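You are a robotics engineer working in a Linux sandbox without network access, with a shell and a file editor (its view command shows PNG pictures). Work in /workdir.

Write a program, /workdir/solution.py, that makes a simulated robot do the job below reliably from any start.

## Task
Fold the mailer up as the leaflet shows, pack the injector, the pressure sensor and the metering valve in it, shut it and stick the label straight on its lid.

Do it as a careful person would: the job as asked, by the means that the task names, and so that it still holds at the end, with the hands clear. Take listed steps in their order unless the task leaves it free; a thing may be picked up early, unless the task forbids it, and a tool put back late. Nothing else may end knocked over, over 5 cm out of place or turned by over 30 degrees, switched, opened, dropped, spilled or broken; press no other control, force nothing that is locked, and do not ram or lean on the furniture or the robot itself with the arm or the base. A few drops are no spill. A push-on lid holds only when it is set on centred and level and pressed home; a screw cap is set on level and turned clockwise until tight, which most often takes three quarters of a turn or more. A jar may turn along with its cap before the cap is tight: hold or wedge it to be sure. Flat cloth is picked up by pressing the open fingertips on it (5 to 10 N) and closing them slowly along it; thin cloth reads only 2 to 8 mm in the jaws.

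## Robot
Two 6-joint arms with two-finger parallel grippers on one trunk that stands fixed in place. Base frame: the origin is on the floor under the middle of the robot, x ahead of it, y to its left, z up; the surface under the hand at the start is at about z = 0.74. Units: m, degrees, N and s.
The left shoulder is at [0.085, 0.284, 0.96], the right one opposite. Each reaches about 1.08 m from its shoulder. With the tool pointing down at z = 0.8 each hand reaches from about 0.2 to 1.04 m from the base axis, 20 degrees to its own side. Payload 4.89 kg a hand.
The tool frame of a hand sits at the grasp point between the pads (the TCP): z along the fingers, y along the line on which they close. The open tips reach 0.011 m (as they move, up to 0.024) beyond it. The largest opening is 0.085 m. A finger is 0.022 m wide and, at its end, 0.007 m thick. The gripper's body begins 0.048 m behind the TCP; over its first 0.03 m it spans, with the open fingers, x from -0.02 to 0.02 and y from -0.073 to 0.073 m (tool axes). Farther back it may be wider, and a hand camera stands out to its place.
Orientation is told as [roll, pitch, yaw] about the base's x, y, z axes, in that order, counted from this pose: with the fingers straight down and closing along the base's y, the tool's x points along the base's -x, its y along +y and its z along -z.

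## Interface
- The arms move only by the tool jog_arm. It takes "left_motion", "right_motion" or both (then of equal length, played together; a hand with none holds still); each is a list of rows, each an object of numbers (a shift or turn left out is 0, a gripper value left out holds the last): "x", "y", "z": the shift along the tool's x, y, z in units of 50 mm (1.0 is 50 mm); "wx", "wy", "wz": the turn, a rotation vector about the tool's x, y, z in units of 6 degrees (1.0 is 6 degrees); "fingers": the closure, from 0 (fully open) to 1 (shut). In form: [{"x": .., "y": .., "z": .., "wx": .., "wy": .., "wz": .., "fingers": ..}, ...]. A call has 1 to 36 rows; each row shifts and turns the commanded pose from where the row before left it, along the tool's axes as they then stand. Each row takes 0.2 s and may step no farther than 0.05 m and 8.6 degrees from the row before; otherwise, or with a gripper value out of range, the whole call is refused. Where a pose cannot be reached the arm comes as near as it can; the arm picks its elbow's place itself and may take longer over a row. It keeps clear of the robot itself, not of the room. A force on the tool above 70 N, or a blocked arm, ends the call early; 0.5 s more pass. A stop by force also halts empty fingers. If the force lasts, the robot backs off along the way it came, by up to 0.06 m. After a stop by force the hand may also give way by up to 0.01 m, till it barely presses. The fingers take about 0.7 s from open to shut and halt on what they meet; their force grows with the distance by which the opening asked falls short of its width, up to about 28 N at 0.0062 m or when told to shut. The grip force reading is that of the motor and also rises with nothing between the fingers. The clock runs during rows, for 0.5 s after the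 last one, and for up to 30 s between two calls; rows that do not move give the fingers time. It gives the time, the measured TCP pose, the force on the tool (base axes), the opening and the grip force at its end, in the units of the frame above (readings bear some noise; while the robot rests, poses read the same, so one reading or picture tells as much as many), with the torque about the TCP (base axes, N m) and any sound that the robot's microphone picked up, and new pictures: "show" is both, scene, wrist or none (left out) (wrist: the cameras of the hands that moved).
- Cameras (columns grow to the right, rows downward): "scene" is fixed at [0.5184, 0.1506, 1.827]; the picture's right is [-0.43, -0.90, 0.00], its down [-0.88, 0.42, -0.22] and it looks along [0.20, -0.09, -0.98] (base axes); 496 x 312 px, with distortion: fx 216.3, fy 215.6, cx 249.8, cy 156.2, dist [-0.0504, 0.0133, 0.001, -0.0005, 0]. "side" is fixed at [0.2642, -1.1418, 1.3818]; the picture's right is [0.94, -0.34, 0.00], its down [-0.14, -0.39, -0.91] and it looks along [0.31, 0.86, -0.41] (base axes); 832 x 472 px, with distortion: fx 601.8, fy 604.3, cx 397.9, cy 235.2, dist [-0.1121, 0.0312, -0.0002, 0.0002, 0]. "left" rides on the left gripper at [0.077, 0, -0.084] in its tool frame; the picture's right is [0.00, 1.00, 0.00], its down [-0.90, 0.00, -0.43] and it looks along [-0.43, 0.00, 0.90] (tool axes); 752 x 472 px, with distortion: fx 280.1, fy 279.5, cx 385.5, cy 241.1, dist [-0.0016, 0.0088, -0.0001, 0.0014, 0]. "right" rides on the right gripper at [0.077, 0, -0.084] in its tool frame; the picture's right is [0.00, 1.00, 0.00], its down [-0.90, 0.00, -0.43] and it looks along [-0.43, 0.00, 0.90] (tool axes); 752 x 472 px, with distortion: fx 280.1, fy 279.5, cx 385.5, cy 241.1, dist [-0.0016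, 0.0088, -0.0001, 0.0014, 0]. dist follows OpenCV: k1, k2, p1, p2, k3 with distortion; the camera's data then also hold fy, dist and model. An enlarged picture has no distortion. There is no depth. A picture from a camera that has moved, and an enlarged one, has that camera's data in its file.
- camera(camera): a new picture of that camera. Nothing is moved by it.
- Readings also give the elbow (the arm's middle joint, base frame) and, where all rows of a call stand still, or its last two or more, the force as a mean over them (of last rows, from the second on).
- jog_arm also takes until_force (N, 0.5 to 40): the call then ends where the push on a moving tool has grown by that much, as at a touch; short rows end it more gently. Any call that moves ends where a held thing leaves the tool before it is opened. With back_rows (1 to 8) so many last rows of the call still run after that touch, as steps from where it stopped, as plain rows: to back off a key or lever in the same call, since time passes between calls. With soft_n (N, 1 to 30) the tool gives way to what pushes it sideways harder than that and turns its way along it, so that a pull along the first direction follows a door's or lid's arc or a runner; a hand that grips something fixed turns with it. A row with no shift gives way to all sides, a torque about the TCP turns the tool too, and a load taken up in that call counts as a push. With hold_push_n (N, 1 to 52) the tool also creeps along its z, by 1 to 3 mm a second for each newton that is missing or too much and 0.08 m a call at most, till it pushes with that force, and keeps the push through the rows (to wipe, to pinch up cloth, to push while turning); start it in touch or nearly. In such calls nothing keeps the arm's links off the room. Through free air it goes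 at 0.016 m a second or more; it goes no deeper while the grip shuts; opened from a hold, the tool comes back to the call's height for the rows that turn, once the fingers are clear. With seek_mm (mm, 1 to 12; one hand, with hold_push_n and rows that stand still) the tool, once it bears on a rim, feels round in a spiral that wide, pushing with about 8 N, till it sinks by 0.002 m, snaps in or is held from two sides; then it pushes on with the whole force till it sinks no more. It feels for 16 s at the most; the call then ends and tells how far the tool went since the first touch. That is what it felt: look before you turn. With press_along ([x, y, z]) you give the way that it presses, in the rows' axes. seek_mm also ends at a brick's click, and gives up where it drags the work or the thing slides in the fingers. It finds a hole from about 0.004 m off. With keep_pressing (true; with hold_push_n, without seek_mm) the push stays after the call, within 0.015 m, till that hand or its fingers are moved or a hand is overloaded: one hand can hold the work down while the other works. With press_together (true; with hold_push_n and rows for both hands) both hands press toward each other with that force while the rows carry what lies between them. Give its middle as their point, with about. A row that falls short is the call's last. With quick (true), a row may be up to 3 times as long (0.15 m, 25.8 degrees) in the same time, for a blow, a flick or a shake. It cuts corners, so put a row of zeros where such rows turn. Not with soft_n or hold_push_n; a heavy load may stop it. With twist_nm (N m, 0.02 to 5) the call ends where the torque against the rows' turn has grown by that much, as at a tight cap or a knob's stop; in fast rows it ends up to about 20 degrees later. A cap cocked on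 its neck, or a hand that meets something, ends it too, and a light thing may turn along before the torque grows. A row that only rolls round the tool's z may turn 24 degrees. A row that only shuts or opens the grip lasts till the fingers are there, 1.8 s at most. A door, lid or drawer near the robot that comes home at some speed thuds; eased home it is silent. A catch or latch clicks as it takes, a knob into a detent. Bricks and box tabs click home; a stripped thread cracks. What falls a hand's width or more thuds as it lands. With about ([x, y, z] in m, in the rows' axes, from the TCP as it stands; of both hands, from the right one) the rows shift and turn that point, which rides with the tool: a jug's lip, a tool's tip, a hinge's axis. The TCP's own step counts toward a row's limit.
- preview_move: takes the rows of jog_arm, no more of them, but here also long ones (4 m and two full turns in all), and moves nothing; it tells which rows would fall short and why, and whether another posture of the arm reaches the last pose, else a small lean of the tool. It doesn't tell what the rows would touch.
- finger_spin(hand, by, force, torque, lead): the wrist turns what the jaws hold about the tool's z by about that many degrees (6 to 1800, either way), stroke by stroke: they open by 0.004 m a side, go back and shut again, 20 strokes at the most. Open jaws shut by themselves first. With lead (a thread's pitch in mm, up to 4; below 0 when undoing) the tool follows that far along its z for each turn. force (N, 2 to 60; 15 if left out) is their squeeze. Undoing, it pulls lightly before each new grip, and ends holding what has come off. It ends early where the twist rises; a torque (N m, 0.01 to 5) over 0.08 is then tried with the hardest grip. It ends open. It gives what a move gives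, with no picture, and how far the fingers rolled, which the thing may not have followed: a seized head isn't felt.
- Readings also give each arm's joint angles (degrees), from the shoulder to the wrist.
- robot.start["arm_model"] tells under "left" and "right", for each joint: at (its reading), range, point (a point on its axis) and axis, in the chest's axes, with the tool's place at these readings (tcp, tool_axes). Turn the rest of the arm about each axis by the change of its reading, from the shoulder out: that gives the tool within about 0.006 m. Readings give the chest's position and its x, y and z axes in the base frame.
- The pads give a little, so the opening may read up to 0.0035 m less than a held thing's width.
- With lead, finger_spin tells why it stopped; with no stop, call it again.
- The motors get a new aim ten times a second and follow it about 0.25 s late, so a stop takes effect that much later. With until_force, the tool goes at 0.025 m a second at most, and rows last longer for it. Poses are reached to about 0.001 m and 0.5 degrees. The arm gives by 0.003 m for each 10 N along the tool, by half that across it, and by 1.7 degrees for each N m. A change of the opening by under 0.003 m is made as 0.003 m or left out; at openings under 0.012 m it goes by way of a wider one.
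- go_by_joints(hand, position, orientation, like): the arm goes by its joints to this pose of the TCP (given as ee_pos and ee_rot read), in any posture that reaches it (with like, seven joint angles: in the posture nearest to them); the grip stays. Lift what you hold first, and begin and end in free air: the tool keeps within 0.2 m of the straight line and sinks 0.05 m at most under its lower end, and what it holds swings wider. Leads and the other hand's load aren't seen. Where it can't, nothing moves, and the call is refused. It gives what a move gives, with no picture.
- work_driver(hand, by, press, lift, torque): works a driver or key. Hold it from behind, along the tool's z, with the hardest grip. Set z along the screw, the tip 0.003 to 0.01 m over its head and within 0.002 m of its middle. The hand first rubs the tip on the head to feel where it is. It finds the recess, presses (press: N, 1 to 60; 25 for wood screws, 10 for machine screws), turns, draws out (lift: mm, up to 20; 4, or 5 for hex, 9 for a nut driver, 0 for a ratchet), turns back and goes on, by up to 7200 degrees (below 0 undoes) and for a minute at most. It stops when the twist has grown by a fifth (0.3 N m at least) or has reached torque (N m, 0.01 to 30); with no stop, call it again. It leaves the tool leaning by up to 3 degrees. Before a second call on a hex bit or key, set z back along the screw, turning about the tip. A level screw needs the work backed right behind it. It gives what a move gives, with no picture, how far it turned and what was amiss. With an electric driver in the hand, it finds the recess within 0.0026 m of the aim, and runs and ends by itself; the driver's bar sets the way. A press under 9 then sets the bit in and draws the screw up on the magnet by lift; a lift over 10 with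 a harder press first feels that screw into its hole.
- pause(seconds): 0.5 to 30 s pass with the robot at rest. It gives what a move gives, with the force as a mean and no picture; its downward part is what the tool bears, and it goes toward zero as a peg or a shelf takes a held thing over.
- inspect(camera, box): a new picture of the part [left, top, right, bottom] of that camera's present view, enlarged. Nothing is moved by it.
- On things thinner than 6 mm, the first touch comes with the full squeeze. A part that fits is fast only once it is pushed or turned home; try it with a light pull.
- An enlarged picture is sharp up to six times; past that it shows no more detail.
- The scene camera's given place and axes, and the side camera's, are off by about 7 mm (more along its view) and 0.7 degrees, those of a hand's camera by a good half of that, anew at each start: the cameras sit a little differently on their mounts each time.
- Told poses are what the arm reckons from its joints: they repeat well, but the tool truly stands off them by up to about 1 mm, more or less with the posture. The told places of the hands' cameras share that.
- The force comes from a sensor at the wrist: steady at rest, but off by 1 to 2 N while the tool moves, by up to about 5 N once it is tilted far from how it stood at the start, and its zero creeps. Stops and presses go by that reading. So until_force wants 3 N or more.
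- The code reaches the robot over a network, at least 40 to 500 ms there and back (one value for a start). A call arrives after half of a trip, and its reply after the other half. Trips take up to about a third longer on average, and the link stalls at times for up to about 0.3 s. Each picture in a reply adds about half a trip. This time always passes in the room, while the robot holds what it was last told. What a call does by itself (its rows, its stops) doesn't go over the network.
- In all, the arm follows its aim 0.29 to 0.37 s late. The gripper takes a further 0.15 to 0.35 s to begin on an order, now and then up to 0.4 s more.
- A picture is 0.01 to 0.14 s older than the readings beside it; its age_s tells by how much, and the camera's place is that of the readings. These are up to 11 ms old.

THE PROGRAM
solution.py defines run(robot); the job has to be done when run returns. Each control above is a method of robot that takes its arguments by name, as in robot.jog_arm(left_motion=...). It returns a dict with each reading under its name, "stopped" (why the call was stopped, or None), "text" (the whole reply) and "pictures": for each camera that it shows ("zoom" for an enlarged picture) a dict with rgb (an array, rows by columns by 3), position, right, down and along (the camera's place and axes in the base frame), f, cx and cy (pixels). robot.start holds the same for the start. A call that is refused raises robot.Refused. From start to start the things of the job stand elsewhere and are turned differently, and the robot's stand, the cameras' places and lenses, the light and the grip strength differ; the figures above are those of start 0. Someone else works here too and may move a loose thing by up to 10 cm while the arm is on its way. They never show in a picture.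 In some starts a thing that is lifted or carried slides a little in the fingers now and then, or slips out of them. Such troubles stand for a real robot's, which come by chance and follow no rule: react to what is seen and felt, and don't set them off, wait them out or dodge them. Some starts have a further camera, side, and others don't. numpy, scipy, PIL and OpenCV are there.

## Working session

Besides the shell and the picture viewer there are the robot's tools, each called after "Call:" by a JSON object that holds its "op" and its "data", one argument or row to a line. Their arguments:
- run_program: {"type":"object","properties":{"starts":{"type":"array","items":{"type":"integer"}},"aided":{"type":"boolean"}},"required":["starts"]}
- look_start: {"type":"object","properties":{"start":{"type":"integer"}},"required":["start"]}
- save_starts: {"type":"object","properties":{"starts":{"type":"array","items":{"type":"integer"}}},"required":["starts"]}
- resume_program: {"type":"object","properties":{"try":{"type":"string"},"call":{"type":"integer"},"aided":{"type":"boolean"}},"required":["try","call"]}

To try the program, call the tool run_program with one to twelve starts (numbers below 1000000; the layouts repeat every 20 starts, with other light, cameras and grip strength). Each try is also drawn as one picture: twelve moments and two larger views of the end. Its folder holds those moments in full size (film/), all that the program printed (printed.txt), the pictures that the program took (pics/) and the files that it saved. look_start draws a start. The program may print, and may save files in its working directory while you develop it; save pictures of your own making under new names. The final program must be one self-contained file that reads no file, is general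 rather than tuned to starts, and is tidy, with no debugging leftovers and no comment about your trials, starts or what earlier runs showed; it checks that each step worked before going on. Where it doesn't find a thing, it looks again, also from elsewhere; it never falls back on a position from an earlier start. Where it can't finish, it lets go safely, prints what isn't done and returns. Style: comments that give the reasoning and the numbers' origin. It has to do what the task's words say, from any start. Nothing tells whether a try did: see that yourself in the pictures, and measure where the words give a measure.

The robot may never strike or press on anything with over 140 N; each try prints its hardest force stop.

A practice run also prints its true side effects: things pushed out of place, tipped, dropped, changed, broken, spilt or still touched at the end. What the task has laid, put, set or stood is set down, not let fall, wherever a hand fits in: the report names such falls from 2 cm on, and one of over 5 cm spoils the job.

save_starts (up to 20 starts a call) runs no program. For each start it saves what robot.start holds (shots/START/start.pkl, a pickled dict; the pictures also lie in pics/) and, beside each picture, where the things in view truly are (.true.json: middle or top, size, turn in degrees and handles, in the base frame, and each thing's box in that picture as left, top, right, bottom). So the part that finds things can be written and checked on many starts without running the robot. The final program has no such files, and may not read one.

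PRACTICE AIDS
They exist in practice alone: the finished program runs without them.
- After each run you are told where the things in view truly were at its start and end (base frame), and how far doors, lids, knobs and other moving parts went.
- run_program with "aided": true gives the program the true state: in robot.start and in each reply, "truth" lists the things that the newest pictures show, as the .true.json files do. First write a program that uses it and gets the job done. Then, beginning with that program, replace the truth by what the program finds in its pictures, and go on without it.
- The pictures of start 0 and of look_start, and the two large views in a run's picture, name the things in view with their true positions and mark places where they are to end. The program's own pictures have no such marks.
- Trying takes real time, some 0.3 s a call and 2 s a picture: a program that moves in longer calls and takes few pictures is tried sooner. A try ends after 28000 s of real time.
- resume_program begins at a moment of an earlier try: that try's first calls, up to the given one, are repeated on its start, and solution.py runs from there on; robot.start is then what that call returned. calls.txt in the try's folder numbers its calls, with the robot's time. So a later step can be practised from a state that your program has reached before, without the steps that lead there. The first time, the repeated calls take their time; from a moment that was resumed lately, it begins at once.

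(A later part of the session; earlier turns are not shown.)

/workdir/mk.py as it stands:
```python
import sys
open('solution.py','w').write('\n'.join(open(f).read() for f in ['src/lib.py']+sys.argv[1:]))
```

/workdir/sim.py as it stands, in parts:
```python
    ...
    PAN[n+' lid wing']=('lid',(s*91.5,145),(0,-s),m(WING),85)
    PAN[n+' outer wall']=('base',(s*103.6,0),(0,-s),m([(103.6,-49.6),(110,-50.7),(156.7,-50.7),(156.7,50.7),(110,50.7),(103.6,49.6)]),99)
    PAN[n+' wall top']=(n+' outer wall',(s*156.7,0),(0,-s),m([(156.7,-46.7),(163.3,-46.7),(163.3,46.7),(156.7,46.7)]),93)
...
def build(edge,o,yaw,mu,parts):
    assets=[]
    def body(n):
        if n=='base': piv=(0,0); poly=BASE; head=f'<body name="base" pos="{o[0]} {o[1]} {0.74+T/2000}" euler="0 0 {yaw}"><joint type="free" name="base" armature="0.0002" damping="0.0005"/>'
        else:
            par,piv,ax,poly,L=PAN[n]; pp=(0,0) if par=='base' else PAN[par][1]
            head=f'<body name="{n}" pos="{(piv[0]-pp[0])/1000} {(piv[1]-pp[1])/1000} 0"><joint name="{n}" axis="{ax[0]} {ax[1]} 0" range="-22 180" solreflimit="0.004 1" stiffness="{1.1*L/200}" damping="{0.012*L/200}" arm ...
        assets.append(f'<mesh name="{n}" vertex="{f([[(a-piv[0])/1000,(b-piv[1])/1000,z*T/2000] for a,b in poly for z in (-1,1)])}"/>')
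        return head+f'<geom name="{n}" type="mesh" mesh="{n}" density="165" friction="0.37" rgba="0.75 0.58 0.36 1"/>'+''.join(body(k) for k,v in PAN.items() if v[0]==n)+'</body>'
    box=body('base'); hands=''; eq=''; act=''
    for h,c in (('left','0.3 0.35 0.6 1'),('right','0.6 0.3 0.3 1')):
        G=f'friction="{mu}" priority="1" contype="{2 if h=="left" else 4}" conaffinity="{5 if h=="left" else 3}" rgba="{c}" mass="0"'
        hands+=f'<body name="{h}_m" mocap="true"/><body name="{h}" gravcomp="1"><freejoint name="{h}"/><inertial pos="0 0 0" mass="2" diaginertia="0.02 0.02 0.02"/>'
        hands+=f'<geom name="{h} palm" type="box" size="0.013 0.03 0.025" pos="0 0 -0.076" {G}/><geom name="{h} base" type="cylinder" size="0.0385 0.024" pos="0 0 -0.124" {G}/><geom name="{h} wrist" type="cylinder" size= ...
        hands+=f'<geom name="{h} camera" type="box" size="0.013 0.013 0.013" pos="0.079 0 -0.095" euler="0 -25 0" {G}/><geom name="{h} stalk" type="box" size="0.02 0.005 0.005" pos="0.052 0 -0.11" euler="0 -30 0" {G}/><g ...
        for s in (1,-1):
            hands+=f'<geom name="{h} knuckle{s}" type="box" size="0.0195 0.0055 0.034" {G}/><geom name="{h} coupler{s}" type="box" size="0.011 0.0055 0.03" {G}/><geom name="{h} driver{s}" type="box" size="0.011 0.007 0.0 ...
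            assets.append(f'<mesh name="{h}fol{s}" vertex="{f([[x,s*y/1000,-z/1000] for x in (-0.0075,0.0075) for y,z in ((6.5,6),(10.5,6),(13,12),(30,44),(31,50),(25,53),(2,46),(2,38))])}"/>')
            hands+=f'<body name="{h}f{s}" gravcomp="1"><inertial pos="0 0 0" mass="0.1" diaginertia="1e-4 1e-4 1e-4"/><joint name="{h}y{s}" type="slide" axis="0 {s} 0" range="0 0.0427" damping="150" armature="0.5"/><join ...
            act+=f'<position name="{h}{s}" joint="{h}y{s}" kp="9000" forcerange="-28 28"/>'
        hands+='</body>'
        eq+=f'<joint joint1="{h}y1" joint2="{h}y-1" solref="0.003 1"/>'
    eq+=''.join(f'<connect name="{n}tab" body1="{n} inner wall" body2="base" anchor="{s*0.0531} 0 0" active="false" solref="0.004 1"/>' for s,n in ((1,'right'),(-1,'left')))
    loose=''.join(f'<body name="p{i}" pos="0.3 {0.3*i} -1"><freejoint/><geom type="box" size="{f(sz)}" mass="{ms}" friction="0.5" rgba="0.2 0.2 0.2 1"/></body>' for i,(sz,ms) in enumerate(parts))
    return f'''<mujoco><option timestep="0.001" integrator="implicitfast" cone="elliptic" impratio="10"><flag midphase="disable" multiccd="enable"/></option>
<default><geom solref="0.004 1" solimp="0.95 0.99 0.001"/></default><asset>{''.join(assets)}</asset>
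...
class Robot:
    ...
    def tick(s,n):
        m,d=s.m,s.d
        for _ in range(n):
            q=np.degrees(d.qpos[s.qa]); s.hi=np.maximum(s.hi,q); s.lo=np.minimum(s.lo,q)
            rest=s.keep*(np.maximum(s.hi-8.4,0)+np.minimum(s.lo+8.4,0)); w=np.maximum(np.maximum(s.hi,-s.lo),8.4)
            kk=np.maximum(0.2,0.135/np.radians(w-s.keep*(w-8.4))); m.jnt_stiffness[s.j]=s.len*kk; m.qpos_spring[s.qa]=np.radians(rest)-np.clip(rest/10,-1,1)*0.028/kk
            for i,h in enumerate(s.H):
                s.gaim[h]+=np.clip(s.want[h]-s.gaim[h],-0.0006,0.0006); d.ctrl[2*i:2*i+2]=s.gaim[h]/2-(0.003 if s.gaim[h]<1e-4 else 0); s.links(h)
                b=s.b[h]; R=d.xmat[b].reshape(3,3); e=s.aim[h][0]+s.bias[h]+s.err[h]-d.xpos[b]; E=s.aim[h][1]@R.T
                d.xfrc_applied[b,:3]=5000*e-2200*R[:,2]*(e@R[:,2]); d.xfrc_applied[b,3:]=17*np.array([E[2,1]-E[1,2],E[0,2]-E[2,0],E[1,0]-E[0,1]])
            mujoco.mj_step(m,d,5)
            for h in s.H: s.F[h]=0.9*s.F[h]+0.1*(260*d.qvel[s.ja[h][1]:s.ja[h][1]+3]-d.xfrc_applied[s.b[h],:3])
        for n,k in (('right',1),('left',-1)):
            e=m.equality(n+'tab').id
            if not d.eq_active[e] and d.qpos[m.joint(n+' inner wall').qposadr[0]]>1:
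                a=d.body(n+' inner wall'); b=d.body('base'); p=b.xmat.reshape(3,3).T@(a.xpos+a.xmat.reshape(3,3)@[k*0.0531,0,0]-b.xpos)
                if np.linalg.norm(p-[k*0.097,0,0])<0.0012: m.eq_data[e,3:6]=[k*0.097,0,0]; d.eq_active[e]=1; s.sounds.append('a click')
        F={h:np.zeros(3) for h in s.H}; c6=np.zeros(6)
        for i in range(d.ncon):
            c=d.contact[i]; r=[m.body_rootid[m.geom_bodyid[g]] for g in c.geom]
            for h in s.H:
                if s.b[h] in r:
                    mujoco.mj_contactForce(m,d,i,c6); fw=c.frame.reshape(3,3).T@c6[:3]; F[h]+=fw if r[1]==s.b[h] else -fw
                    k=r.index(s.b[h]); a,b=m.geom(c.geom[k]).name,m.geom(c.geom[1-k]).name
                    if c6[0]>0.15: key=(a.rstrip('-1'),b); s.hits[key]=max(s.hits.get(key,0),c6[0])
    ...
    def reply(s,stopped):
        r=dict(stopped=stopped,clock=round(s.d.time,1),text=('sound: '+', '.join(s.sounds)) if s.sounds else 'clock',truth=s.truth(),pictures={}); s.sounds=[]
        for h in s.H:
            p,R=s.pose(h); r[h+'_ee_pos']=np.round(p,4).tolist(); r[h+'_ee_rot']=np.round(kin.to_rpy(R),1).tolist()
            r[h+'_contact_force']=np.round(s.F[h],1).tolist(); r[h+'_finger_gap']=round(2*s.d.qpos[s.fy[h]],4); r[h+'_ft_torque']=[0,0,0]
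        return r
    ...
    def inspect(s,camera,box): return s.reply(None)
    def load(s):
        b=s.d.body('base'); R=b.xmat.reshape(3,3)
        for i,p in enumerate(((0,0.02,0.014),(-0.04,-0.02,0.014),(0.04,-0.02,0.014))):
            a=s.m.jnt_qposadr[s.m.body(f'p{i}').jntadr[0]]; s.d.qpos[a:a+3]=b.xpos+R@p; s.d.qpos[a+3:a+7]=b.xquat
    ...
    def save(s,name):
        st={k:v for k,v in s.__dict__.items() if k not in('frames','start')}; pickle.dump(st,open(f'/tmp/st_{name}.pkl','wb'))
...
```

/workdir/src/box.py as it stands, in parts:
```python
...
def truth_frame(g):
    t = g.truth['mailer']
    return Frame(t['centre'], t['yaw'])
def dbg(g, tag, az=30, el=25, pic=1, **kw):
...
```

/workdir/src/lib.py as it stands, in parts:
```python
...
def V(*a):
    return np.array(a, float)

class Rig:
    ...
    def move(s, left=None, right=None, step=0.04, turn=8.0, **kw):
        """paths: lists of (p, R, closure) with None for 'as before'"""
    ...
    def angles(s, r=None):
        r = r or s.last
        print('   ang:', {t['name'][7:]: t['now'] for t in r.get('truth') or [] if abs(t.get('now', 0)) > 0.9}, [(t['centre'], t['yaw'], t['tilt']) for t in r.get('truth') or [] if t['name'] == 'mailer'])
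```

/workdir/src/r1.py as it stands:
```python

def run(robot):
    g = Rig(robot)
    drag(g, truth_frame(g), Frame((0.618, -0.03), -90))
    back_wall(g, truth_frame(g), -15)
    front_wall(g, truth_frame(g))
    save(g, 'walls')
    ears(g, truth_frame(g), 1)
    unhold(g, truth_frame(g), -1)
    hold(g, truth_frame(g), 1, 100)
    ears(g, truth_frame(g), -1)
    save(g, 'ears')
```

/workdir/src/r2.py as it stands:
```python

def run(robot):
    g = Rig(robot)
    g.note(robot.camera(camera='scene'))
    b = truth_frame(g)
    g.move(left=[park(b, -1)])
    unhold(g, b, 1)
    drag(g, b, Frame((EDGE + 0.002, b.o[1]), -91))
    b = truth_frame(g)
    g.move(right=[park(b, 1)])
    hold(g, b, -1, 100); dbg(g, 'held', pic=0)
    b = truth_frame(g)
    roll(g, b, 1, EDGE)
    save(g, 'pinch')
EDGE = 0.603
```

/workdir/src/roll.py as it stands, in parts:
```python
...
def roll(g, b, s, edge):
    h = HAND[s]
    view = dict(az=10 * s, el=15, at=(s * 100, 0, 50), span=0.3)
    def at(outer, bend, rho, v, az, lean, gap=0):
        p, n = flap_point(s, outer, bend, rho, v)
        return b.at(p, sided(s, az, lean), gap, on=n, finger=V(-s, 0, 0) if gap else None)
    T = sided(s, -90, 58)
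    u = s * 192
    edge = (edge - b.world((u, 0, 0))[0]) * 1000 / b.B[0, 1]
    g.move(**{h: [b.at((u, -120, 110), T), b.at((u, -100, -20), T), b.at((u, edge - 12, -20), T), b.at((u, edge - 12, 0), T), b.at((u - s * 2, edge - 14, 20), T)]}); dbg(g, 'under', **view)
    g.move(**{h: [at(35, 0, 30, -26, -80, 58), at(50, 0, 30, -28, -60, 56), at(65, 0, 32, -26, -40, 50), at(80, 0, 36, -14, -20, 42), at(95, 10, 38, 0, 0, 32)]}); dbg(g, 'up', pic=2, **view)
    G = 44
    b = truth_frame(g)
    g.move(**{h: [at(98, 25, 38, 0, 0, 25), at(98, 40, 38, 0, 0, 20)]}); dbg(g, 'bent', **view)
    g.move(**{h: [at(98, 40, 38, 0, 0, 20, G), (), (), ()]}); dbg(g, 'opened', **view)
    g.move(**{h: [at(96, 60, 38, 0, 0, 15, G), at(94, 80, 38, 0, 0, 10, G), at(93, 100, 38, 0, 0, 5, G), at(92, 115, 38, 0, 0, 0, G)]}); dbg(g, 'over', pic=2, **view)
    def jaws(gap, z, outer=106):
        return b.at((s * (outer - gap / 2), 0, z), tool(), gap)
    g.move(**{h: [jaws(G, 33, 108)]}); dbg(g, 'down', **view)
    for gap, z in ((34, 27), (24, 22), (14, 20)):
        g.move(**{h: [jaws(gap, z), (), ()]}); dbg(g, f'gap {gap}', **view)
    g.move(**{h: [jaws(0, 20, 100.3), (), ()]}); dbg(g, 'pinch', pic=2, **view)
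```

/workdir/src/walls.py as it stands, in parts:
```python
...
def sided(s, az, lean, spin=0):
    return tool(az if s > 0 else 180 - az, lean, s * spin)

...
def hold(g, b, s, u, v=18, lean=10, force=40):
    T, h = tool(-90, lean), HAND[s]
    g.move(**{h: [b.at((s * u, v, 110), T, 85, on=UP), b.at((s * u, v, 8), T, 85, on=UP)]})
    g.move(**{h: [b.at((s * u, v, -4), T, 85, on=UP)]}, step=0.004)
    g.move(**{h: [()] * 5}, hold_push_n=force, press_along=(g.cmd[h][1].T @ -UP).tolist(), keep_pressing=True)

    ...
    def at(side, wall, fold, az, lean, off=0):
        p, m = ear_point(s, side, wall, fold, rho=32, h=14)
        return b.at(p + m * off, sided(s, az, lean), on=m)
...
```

```bash
cd /workdir && sed -i 's/^        s.F=F$/            for h in s.H: s.F[h]=0.85*s.F[h]+0.15*s.wrench(h)\n        F={h:np.zeros(3) for h in s.H}; c6=np.zeros(6)/' sim.py && python3 - <<'E'
s=open('/workdir/sim.py').read()
s=s.replace("            for h in s.H: s.F[h]=0.85*s.F[h]+0.15*s.wrench(h)\n        F={h:np.zeros(3) for h in s.H}; c6=np.zeros(6)\n","")
s=s.replace("            mujoco.mj_step(m,d,5)\n","            mujoco.mj_step(m,d,5)\n            for h in s.H: s.F[h]=0.9*s.F[h]+0.1*(260*d.qvel[s.ja[h][1]:s.ja[h][1]+3]-d.xfrc_applied[s.b[h],:3])\n")
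s=s.replace('<flag midphase="disable"/>','<flag midphase="disable" multiccd="enable"/>')
s=s.replace("if n=='base': piv=(0,0)","if n=='base': piv=(0,0)")
s=s.replace('''head=f'<body name="base" pos="{o[0]} {o[1]} {0.74+T/2000}" euler="0 0 {yaw}"><freejoint name="base"/>\'''','''head=f'<body name="base" pos="{o[0]} {o[1]} {0.74+T/2000}" euler="0 0 {yaw}"><joint type="free" name="base" armature="0.0002" damping="0.0005"/>\'''')
open('/workdir/sim.py','w').write(s)
E
grep -n "s.F" sim.py | cut -c1-160 | head; python3 mk.py src/box.py src/walls.py src/r1.py; sed -i '/^def drag/,/^def run/{/^def run/!d}' src/r1.py; sed -i 's/hold(g, b, -1, 45, 15)/hold(g, b, -1, 60)/' src/walls.py; sed -i 's/hold(g, truth_frame(g), 1, 20, 8, 20)/hold(g, truth_frame(g), 1, 100)/' src/r1.py; python3 mk.py src/box.py src/walls.py src/r1.py && python3 sim.py - "edge=0.603,o=(0.715,-0.007),yaw=-85" | cut -c1-170 | tail -18
```

```text
71:        s.F={h:np.zeros(3) for h in s.H}
94:            for h in s.H: s.F[h]=0.9*s.F[h]+0.1*(260*d.qvel[s.ja[h][1]:s.ja[h][1]+3]-d.xfrc_applied[s.b[h],:3])
118:            r[h+'_contact_force']=np.round(s.F[h],1).tolist(); r[h+'_finger_gap']=round(2*s.d.qpos[s.fy[h]],4); r[h+'_ft_torque']=[0,0,0]
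125:        F0={h:s.F[h].copy() for h in s.H}; stopped=None
128:            a=s.cmd[h][1]@ax; dd=a*np.clip((N+s.F[h]@a)*0.0015,-0.03,0.03)*0.05; s.cmd[h][0]=s.cmd[h][0]+dd; s.aim[h][0]=s.aim[h][0]+dd
153:                    if np.linalg.norm(s.F[h])>70: stopped=f'stopped in row {i+1} ({h} hand): the force on the tool passed its limit'
154:                    if until_force and h in rows and i<n and np.linalg.norm(s.F[h]-F0[h])>until_force: stopped=f'stopped in row {i+1} ({h} hand): the force 
       Rpad>base 10.9, Lpad>bw 7.2, Rextra>tf 0.4, Lknuckle>llw 1.0, Lknuckle>lid 0.4
[front] t=37 fw=140 bw=68 rfe=-4 lfe=-4 (0.624 -0.029 -87.8 t0) L F[2, 1, 40] e6 g85 R F[-5, 1, 7] e3 g-2
       Lpad>base 12.1, Lpad>low 6.8, Rpad>fw 5.4
[front off] t=38 fw=71 bw=67 (0.624 -0.029 -87.6 t0) L F[2, 0, 40] e6 g85 R F[0, 0, 0] e0 g-2
       Lpad>base 12.0, Rpad>fw 5.9, Lpad>low 7.3
[front ear] t=42 fw=59 bw=67 rfe=172 (0.623 -0.029 -87.7 t0) L F[0, 0, 40] e6 g85 R F[1, 0, 2] e1 g-2
       Lpad>base 12.8, Lpad>low 6.9, Rpad>rfe 2.6, Rfollower>rfe 2.2
[back ear] t=48 fw=61 bw=56 rfe=90 rbe=170 (0.624 -0.029 -87.1 t0) L F[1, 1, 40] e6 g85 R F[-1, 0, 2] e1 g-2
       Lpad>base 13.1, Rpad>rfe 1.8, Lpad>low 7.4, Rpad>rbe 3.2, Rfollower>rbe 1.8
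[ears done] t=49 fw=61 bw=66 rfe=89 rbe=89 (0.624 -0.029 -87.0 t0) L F[1, 1, 40] e6 g85 R F[0, 0, 0] e0 g-2
       Lpad>base 13.2, Rpad>rbe 2.3, Lpad>low 6.8
[front ear] t=60 fw=61 bw=64 rfe=88 rbe=87 lfe=173 (0.624 -0.029 -87.1 t0) L F[1, 0, 2] e1 g-2 R F[0, 0, 40] e6 g85
       Lpad>base 10.1, Lpad>low 4.8, Rpad>base 20.1, Rpad>row 12.0, Lpad>lfe 2.5, Lfollower>lfe 2.7
[back ear] t=66 fw=61 bw=55 rfe=88 rbe=87 lfe=90 lbe=170 (0.625 -0.029 -87.2 t0) L F[-1, 0, 2] e1 g-2 R F[0, -1, 40] e6 g85
       Rpad>base 18.2, Lpad>lfe 1.6, Rpad>row 12.7, Lpad>lbe 3.1, Lfollower>lbe 1.7
[ears done] t=67 fw=62 bw=57 rfe=88 rbe=87 lfe=90 lbe=89 (0.625 -0.029 -87.2 t0) L F[0, 0, 0] e0 g-2 R F[0, 0, 40] e6 g85
       Rpad>base 12.8, Lpad>lbe 2.4, Rpad>row 10.7
sim 67 s in 8 s
```

```bash
cd /workdir && python3 mk.py src/box.py src/walls.py src/roll.py src/r2.py && python3 sim.py ears | cut -c1-170 | grep -v '^    '
```

```text
[dragged] t=76 fw=63 bw=58 rfe=87 rbe=86 lfe=89 lbe=88 (0.607 -0.029 -91.0 t0) L F[3, 0, 15] e5 g-2 R F[3, 0, 15] e5 g-2
[held] t=82 fw=63 bw=67 rfe=86 rbe=85 lfe=88 lbe=87 (0.607 -0.029 -90.9 t0) L F[2, 0, 40] e6 g85 R F[0, 0, 0] e0 g-2
[under] t=86 fw=64 bw=67 rfe=86 rbe=85 row=33 rwt=2 lfe=88 lbe=87 (0.610 -0.030 -89.3 t0) L F[3, 0, 40] e6 g85 R F[-1, -1, 0] e0 g-2
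[up] t=90 fw=64 bw=68 rfe=90 rbe=90 row=91 rwt=11 riw=7 lfe=88 lbe=87 (0.610 -0.029 -89.3 t0) L F[1, 0, 40] e6 g85 R F[0, -1, 1] e0 g-2
[bent] t=90 fw=64 bw=68 rfe=91 rbe=92 row=91 rwt=34 riw=16 lfe=88 lbe=86 (0.610 -0.029 -89.2 t0) L F[0, 0, 40] e6 g85 R F[0, -1, 2] e1 g-2
[opened] t=92 fw=64 bw=68 rfe=90 rbe=91 row=91 rwt=35 riw=16 lfe=87 lbe=86 (0.610 -0.029 -89.2 t0) L F[0, 0, 40] e6 g85 R F[0, -1, 2] e1 g44
[over] t=93 fw=64 bw=66 rfe=90 rbe=88 row=84 rwt=80 riw=22 lfe=87 lbe=86 (0.610 -0.029 -89.1 t0) L F[1, 0, 40] e6 g85 R F[-8, -3, 27] e10 g45
[down] t=94 fw=64 bw=65 rfe=87 rbe=86 row=83 rwt=81 riw=25 lfe=87 lbe=86 (0.611 -0.029 -89.1 t0) L F[1, 1, 40] e6 g85 R F[-5, -7, 52] e19 g45
   >> stopped in row 2 (right hand): the force on the tool passed its limit
[gap 34] t=95 fw=64 bw=66 rfe=88 rbe=88 row=86 rwt=80 riw=23 lfe=87 lbe=86 (0.611 -0.029 -89.1 t0) L F[1, 1, 40] e6 g85 R F[-2, 0, 5] e0 g34
   >> stopped in row 1 (right hand): the force on the tool passed its limit
[gap 24] t=95 fw=64 bw=66 rfe=88 rbe=89 row=86 rwt=81 riw=24 lfe=87 lbe=86 (0.611 -0.029 -89.1 t0) L F[0, 0, 40] e6 g85 R F[-2, -1, 5] e0 g24
   >> stopped in row 1 (right hand): the force on the tool passed its limit
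[gap 14] t=96 fw=64 bw=66 rfe=88 rbe=88 row=86 rwt=81 riw=30 lfe=87 lbe=86 (0.611 -0.029 -89.1 t0) L F[0, 0, 40] e6 g85 R F[-2, -2, 6] e0 g15
   >> stopped in row 1 (right hand): the force on the tool passed its limit
[pinch] t=97 fw=64 bw=66 rfe=88 rbe=88 row=86 rwt=79 riw=27 lfe=87 lbe=86 (0.610 -0.029 -89.2 t0) L F[0, 0, 40] e6 g85 R F[-2, -1, 12] e0 g-2
sim 97 s in 5 s
```

Call:
{"op": "resume_program", "data": {
  "try": "016_start14",
  "call": 33,
  "aided": true
}}

```text
start 14: the program ran to its end; ended at 119 s after 26 calls; force stops 1, the hardest at 71 N; side effects: wp box is still touched; wp box right side is still touched; wp box right inner is still touched; wp box left side is still touched; picture: runs/018_start14/film.png
truly, at the start (base frame, m): mailer middle [0.715, -0.007, 0.741], turned -85.0 degrees; injector middle [0.649, 0.325, 0.75], turned -84.0 degrees; mailer inside top [0.719, -0.007, 0.743], turned -85.0 degrees; pressure sensor middle [0.802, 0.307, 0.752], turned -74.0 degrees; metering valve middle [0.89, 0.216, 0.751], turned -115.0 degrees; label middle [0.722, -0.403, 0.816], turned -114.0 degrees; mailer right front ear middle [0.651, -0.134, 0.741], turned to -0.0 degrees (shut 90.0, open 0.0); mailer right inner wall middle [0.73, -0.195, 0.741], turned to 0.0 degrees (shut 90.0, open 0.0); mailer right wall top middle [0.728, -0.167, 0.741], turned to 0.0 degrees (shut 90.0, open 0.0); mailer right outer wall middle [0.725, -0.137, 0.741], turned to -0.0 degrees (shut 90.0, open 0.0); mailer front wall middle [0.64, -0.013, 0.741], turned to 0.0 degrees (shut 90.0, open 0.0); mailer right back ear middle [0.798, -0.122, 0.741], turned to 0.0 degrees (shut 90.0, open 0.0); label feeder middle [0.77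, -0.424, 0.777], turned -114.0 degrees; mailer left inner wall middle [0.7, 0.181, 0.741], turned to 0.0 degrees (shut 90.0, open 0.0); mailer left wall top middle [0.702, 0.152, 0.741], turned to -0.0 degrees (shut 90.0, open 0.0); mailer left outer wall middle [0.704, 0.122, 0.741], turned to -0.0 degrees (shut 90.0, open 0.0)
truly, at the end (base frame, m): mailer middle [0.613, -0.036, 0.741], turned -90.0 degrees; injector middle [0.649, 0.325, 0.75], turned -84.0 degrees; mailer inside top [0.617, -0.036, 0.743], turned -90.0 degrees; pressure sensor middle [0.802, 0.307, 0.752], turned -74.0 degrees; metering valve middle [0.89, 0.216, 0.751], turned -115.0 degrees; label middle [0.722, -0.403, 0.816], turned -114.0 degrees; mailer right wall top middle [0.613, -0.124, 0.796], turned to 9.4 degrees (shut 90.0, open 0.0); mailer right inner wall middle [0.613, -0.1, 0.787], turned to 92.0 degrees (shut 90.0, open 0.0); mailer left back ear middle [0.658, 0.065, 0.774], turned to 86.6 degrees (shut 90.0, open 0.0); mailer left outer wall middle [0.613, 0.094, 0.741], turned to 0.0 degrees (shut 90.0, open 0.0); mailer right outer wall middle [0.614, -0.132, 0.767], turned to 105.2 degrees (shut 90.0, open 0.0); mailer right front ear middle [0.565, -0.127, 0.773], turned to 116.1 degrees (shut 90.0, open 0.0); mailer right back ear middle [0.662, -0.124, 0.772], turned to 125.3 degrees (shut 90.0, open 0.0); mailer left wall top middle [0.612, 0.124, 0.742], turned to 0.4 degrees (shut 90.0, open 0.0); mailer left front ear middle [0.566, 0.064, 0.774], turned to 89.0 degrees (shut 90.0, open 0.0); mailer left inner wall middle [0.612, 0.153, 0.742], turned to 0.1 degrees (shut 90.0, open 0.0)
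truly, parts that move: mailer right front ear turns from 90 (shut) to 0 (open) degrees: -0 at the start, -0 to 120.3 on the way, 116.1 at the end; mailer right inner wall turns from 90 (shut) to 0 (open) degrees: 0 at the start, 0 to 92 on the way, 92 at the end; mailer right wall top turns from 90 (shut) to 0 (open) degrees: 0 at the start, -0.1 to 39.4 on the way, 9.4 at the end; mailer right outer wall turns from 90 (shut) to 0 (open) degrees: -0 at the start, -0 to 107.5 on the way, 105.2 at the end; mailer front wall turns from 90 (shut) to 0 (open) degrees: 0 at the start, 0 to 53.7 on the way, 53.7 at the end; mailer right back ear turns from 90 (shut) to 0 (open) degrees: 0 at the start, 0 to 131.3 on the way, 125.3 at the end; mailer left inner wall turns from 90 (shut) to 0 (open) degrees: 0 at the start, 0 to 0.1 on the way, 0.1 at the end; mailer left wall top turns from 90 (shut) to 0 (open) degrees: -0 at the start, -0.1 to 0.4 on the way, 0.4 at the end
[dragged] t=89 lbe=87 rbe=92 rfe=89 lfe=89 (0.612 -0.032 -90.0 t0) L F[5, 1, 11] e6 g0 R F[5, 0, 13] e7 g0
[held] t=98 lbe=87 lfe=89 bw=59 fw=54 rfe=89 (0.611 -0.032 -90.0 t0) L F[-10, 5, 41] e6 g86 R F[0, 0, 0] e0 g0
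[under] t=102 lbe=87 riw=4 rwt=6 lfe=89 row=27 rfe=89 bw=59 (0.611 -0.032 -90.0 t0) L F[-10, 5, 41] e6 g86 R F[0, 0, 0] e1 g0
[up] t=106 lbe=87 riw=5 rwt=6 lfe=89 row=94 rbe=96 rfe=96 (0.611 -0.032 -90.0 t0) L F[-9, 5, 41] e6 g86 R F[-1, -1, 0] e1 g0
[bent] t=108 riw=12 lbe=87 rwt=15 lfe=89 row=103 rbe=120 rfe=114 (0.611 -0.032 -90.0 t0) L F[-9, 4, 40] e6 g86 R F[0, -1, 0] e0 g0
[opened] t=110 riw=10 lbe=87 rwt=14 lfe=89 row=105 rfe=120 rbe=127 (0.611 -0.032 -90.0 t0) L F[-9, 4, 40] e6 g86 R F[0, -1, 1] e1 g44
[over] t=111 rwt=39 riw=56 lbe=87 row=106 rfe=120 rbe=129 lfe=89 (0.611 -0.032 -90.0 t0) L F[-8, 3, 40] e6 g86 R F[-3, 4, 13] e5 g46
[down] t=113 rwt=33 riw=65 lbe=87 row=106 rfe=119 rbe=130 lfe=89 (0.611 -0.032 -90.0 t0) L F[-8, 3, 39] e6 g86 R F[-6, 11, 24] e12 g49
[gap 34] t=115 rwt=31 riw=68 lbe=87 row=108 rfe=120 rbe=131 lfe=89 (0.611 -0.032 -90.0 t0) L F[-6, 3, 39] e6 g86 R F[-11, 14, 41] e19 g39
[gap 24] t=116 rwt=28 riw=72 lbe=87 row=106 rfe=118 rbe=130 lfe=89 (0.611 -0.033 -90.0 t0) L F[-6, 2, 38] e6 g86 R F[-10, 30, 52] e26 g32
[gap 14] t=118 rwt=24 riw=78 lbe=87 row=104 rfe=115 rbe=126 lfe=89 (0.612 -0.035 -90.0 t0) L F[-3, -2, 39] e6 g86 R F[-8, 37, 56] e31 g28
   >> ['stops so far: 1, the hardest at 71 N', 'stopped in row 3 (right hand): the force on the tool passed its limit at 71 N (the readings are from after the stop); the commanded pose is now the measured one']
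[pinch] t=119 rwt=9 riw=92 lbe=87 row=105 rfe=116 rbe=125 lfe=89 (0.613 -0.036 -90.0 t0) L F[-3, -1, 5] e7 g86 R F[-4, -1, 10] e0 g26
```

```bash
cd /workdir
python3 - <<'E'
s=open('sim.py').read()
s=s.replace("m([(103.6,-49.6),(110,-50.7),(156.7,-50.7),(156.7,50.7),(110,50.7),(103.6,49.6)])","m([(103.6,-46),(125,-50.7),(156.7,-50.7),(156.7,50.7),(125,50.7),(103.6,46)])")
s=s.replace("    def load(s):",'''    def preset(s,angles):
        for i,n in enumerate(s.names):
            for k,(top,now) in angles.items():
                if n.endswith(k): s.hi[i]=top; s.d.qpos[s.qa[i]]=math.radians(now)
        mujoco.mj_forward(s.m,s.d); s.tick(60); s.start=s.reply(None)
    def load(s):''')
open('sim.py','w').write(s)
s=open('src/roll.py').read()
a=s.index("    g.move(**{h: [at(35")
s=s[:a]+'''    g.move(**{h: [at(35, 0, 30, -26, -80, 58), at(50, 0, 30, -28, -60, 56), at(65, 0, 32, -26, -40, 50), at(80, 0, 36, -14, -20, 42), at(97, 10, 38, 0, 0, 32), at(102, 25, 38, 0, 0, 25)]}); dbg(g, 'up', **view)
    def jaws(u, z, gap, lean):
        """inner finger's pad face ends at (u, z)"""
        T = sided(s, 0, lean)
        return b.at(V(s * u, 0, z) + T[:, 1] * np.sign(T[0, 1]) * s * gap / 2, T, gap)
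    g.move(**{h: [jaws(66, 84, 0, 22), jaws(66, 84, 62, 22), (), ()]}); dbg(g, 'opened', **view)
    g.move(**{h: [jaws(57, 74, 62, 20), jaws(52, 65, 62, 20)]}); dbg(g, 'bent', **view)
    for u, z, gap, lean in ((58, 61, 52, 20), (64, 57, 44, 18)):
        g.move(**{h: [jaws(u, z, gap, lean), (), ()]}); dbg(g, f'back {gap}', **view)
    g.move(**{h: [jaws(63, 48, 44, 10), jaws(62, 38, 44, 0)]}); dbg(g, 'down', pic=2, **view)
    for gap, z in ((34, 28), (24, 22), (14, 20)):
        g.move(**{h: [jaws(106.5 - gap, z, gap, 0), (), ()]}); dbg(g, f'gap {gap}', **view)
    g.move(**{h: [jaws(100.3, 20, 0, 0), (), ()]}); dbg(g, 'pinch', pic=2, **view)
'''
open('src/roll.py','w').write(s)
E
cat > src/r3.py <<'E'

def run(robot):
    robot.preset({'front wall': (136, 54), 'back wall': (136, 59), 'ear': (EARMAX, 88)})
    g = Rig(robot)
    b = truth_frame(g)
    hold(g, b, -1, 100); dbg(g, 'held', pic=0)
    roll(g, truth_frame(g), 1, 0.603)
    save(g, 'pinch')
EARMAX = 172
E
python3 mk.py src/box.py src/walls.py src/roll.py src/r3.py && python3 sim.py - "edge=0.603,o=(0.611,-0.03)" | cut -c1-170
```

```text
[held] t=6 fw=56 bw=65 rfe=87 rbe=87 lfe=87 lbe=87 (0.611 -0.030 -90.0 t0) L F[2, 0, 40] e6 g85 R F[0, 0, 0] e0 g85
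       Lpad>base 12.0, Lpad>low 19.4
[under] t=9 fw=58 bw=65 rfe=87 rbe=87 row=32 rwt=3 lfe=87 lbe=87 (0.612 -0.030 -89.5 t0) L F[1, 0, 40] e6 g85 R F[-1, -1, 0] e0 g-2
       Lpad>base 17.9, Lpad>low 19.9, Rpad>riw 1.8, Rfollower>riw 3.6, Rknuckle>riw 1.3
[up] t=13 fw=58 bw=65 rfe=93 rbe=93 row=92 rwt=28 riw=14 lfe=87 lbe=87 (0.612 -0.030 -89.4 t0) L F[0, 0, 40] e6 g85 R F[0, -1, 1] e1 g-2
       Lpad>base 12.0, Rfollower>riw 2.0, Lpad>low 19.8, Rpad>riw 1.9
[opened] t=14 fw=59 bw=65 rfe=92 rbe=92 row=92 rwt=38 riw=16 lfe=87 lbe=87 (0.612 -0.030 -89.3 t0) L F[0, 0, 40] e6 g85 R F[0, 0, 2] e1 g62
       Lpad>base 17.1, Rpad>riw 2.8, Lpad>low 19.6
[bent] t=15 fw=59 bw=65 rfe=90 rbe=90 row=89 rwt=63 riw=20 lfe=87 lbe=87 (0.612 -0.030 -89.3 t0) L F[0, 0, 40] e6 g85 R F[0, 0, 2] e1 g62
       Lpad>base 17.6, Rpad>riw 2.0, Lpad>low 20.1
[back 52] t=16 fw=59 bw=65 rfe=90 rbe=90 row=87 rwt=69 riw=20 lfe=86 lbe=86 (0.612 -0.030 -89.2 t0) L F[0, 0, 40] e6 g85 R F[-1, 0, 2] e1 g52
       Lpad>base 17.2, Rpad>riw 2.1, Lpad>low 20.2, Rpad>row 1.1
[back 44] t=17 fw=59 bw=65 rfe=90 rbe=90 row=89 rwt=72 riw=20 lfe=86 lbe=86 (0.612 -0.030 -89.2 t0) L F[0, 0, 40] e6 g85 R F[-1, 0, 2] e1 g44
       Lpad>base 17.5, Rpad>row 2.5, Rpad>riw 1.8, Lpad>low 19.8
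[down] t=18 fw=60 bw=65 rfe=91 rbe=92 row=89 rwt=78 riw=41 lfe=86 lbe=86 (0.612 -0.030 -89.2 t0) L F[0, 0, 40] e6 g85 R F[0, 0, 2] e1 g44
       Lpad>base 17.7, Rpad>riw 2.6, Lpad>low 20.4, Rpad>row 3.4
[gap 34] t=20 fw=60 bw=65 rfe=90 rbe=89 row=88 rwt=77 riw=63 lfe=86 lbe=86 (0.612 -0.030 -89.3 t0) L F[0, 0, 40] e6 g85 R F[0, 0, 2] e1 g34
       Lpad>base 12.2, Rpad>row 5.6, Rpad>riw 3.0, Lpad>low 18.9
[gap 24] t=21 fw=60 bw=65 rfe=88 rbe=88 row=88 rwt=77 riw=81 lfe=86 lbe=86 (0.612 -0.030 -89.4 t0) L F[0, 0, 40] e6 g85 R F[0, 0, 2] e1 g24
       Lpad>base 11.6, Rpad>row 5.1, Rpad>riw 3.2, Lpad>low 19.2
[gap 14] t=22 fw=60 bw=64 rfe=88 rbe=88 row=88 rwt=77 riw=96 lfe=86 lbe=86 (0.612 -0.030 -89.5 t0) L F[0, 0, 40] e6 g85 R F[0, 2, 1] e1 g14
       Lpad>base 17.3, Rpad>row 5.1, Rpad>riw 3.4, Lpad>low 19.4
[pinch] t=23 fw=60 bw=64 rfe=89 rbe=89 row=90 rwt=68 riw=113 lfe=86 lbe=86 (0.612 -0.030 -89.6 t0) L F[0, 0, 40] e6 g85 R F[-1, -2, 2] e1 g8
       Lpad>base 11.7, Rpad>row 30.6, Rpad>riw 18.8, Lpad>low 19.0
sim 23 s in 4 s
```

```bash
cd /workdir; ls; ls runs | tail -5
```

```text
dev.py
kin.py
mk.py
pics
runs
sheet.py
shots
sim.py
solution.py
src
start0
v
014_start0
015_start14
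016_start14
017_start14
018_start14
```

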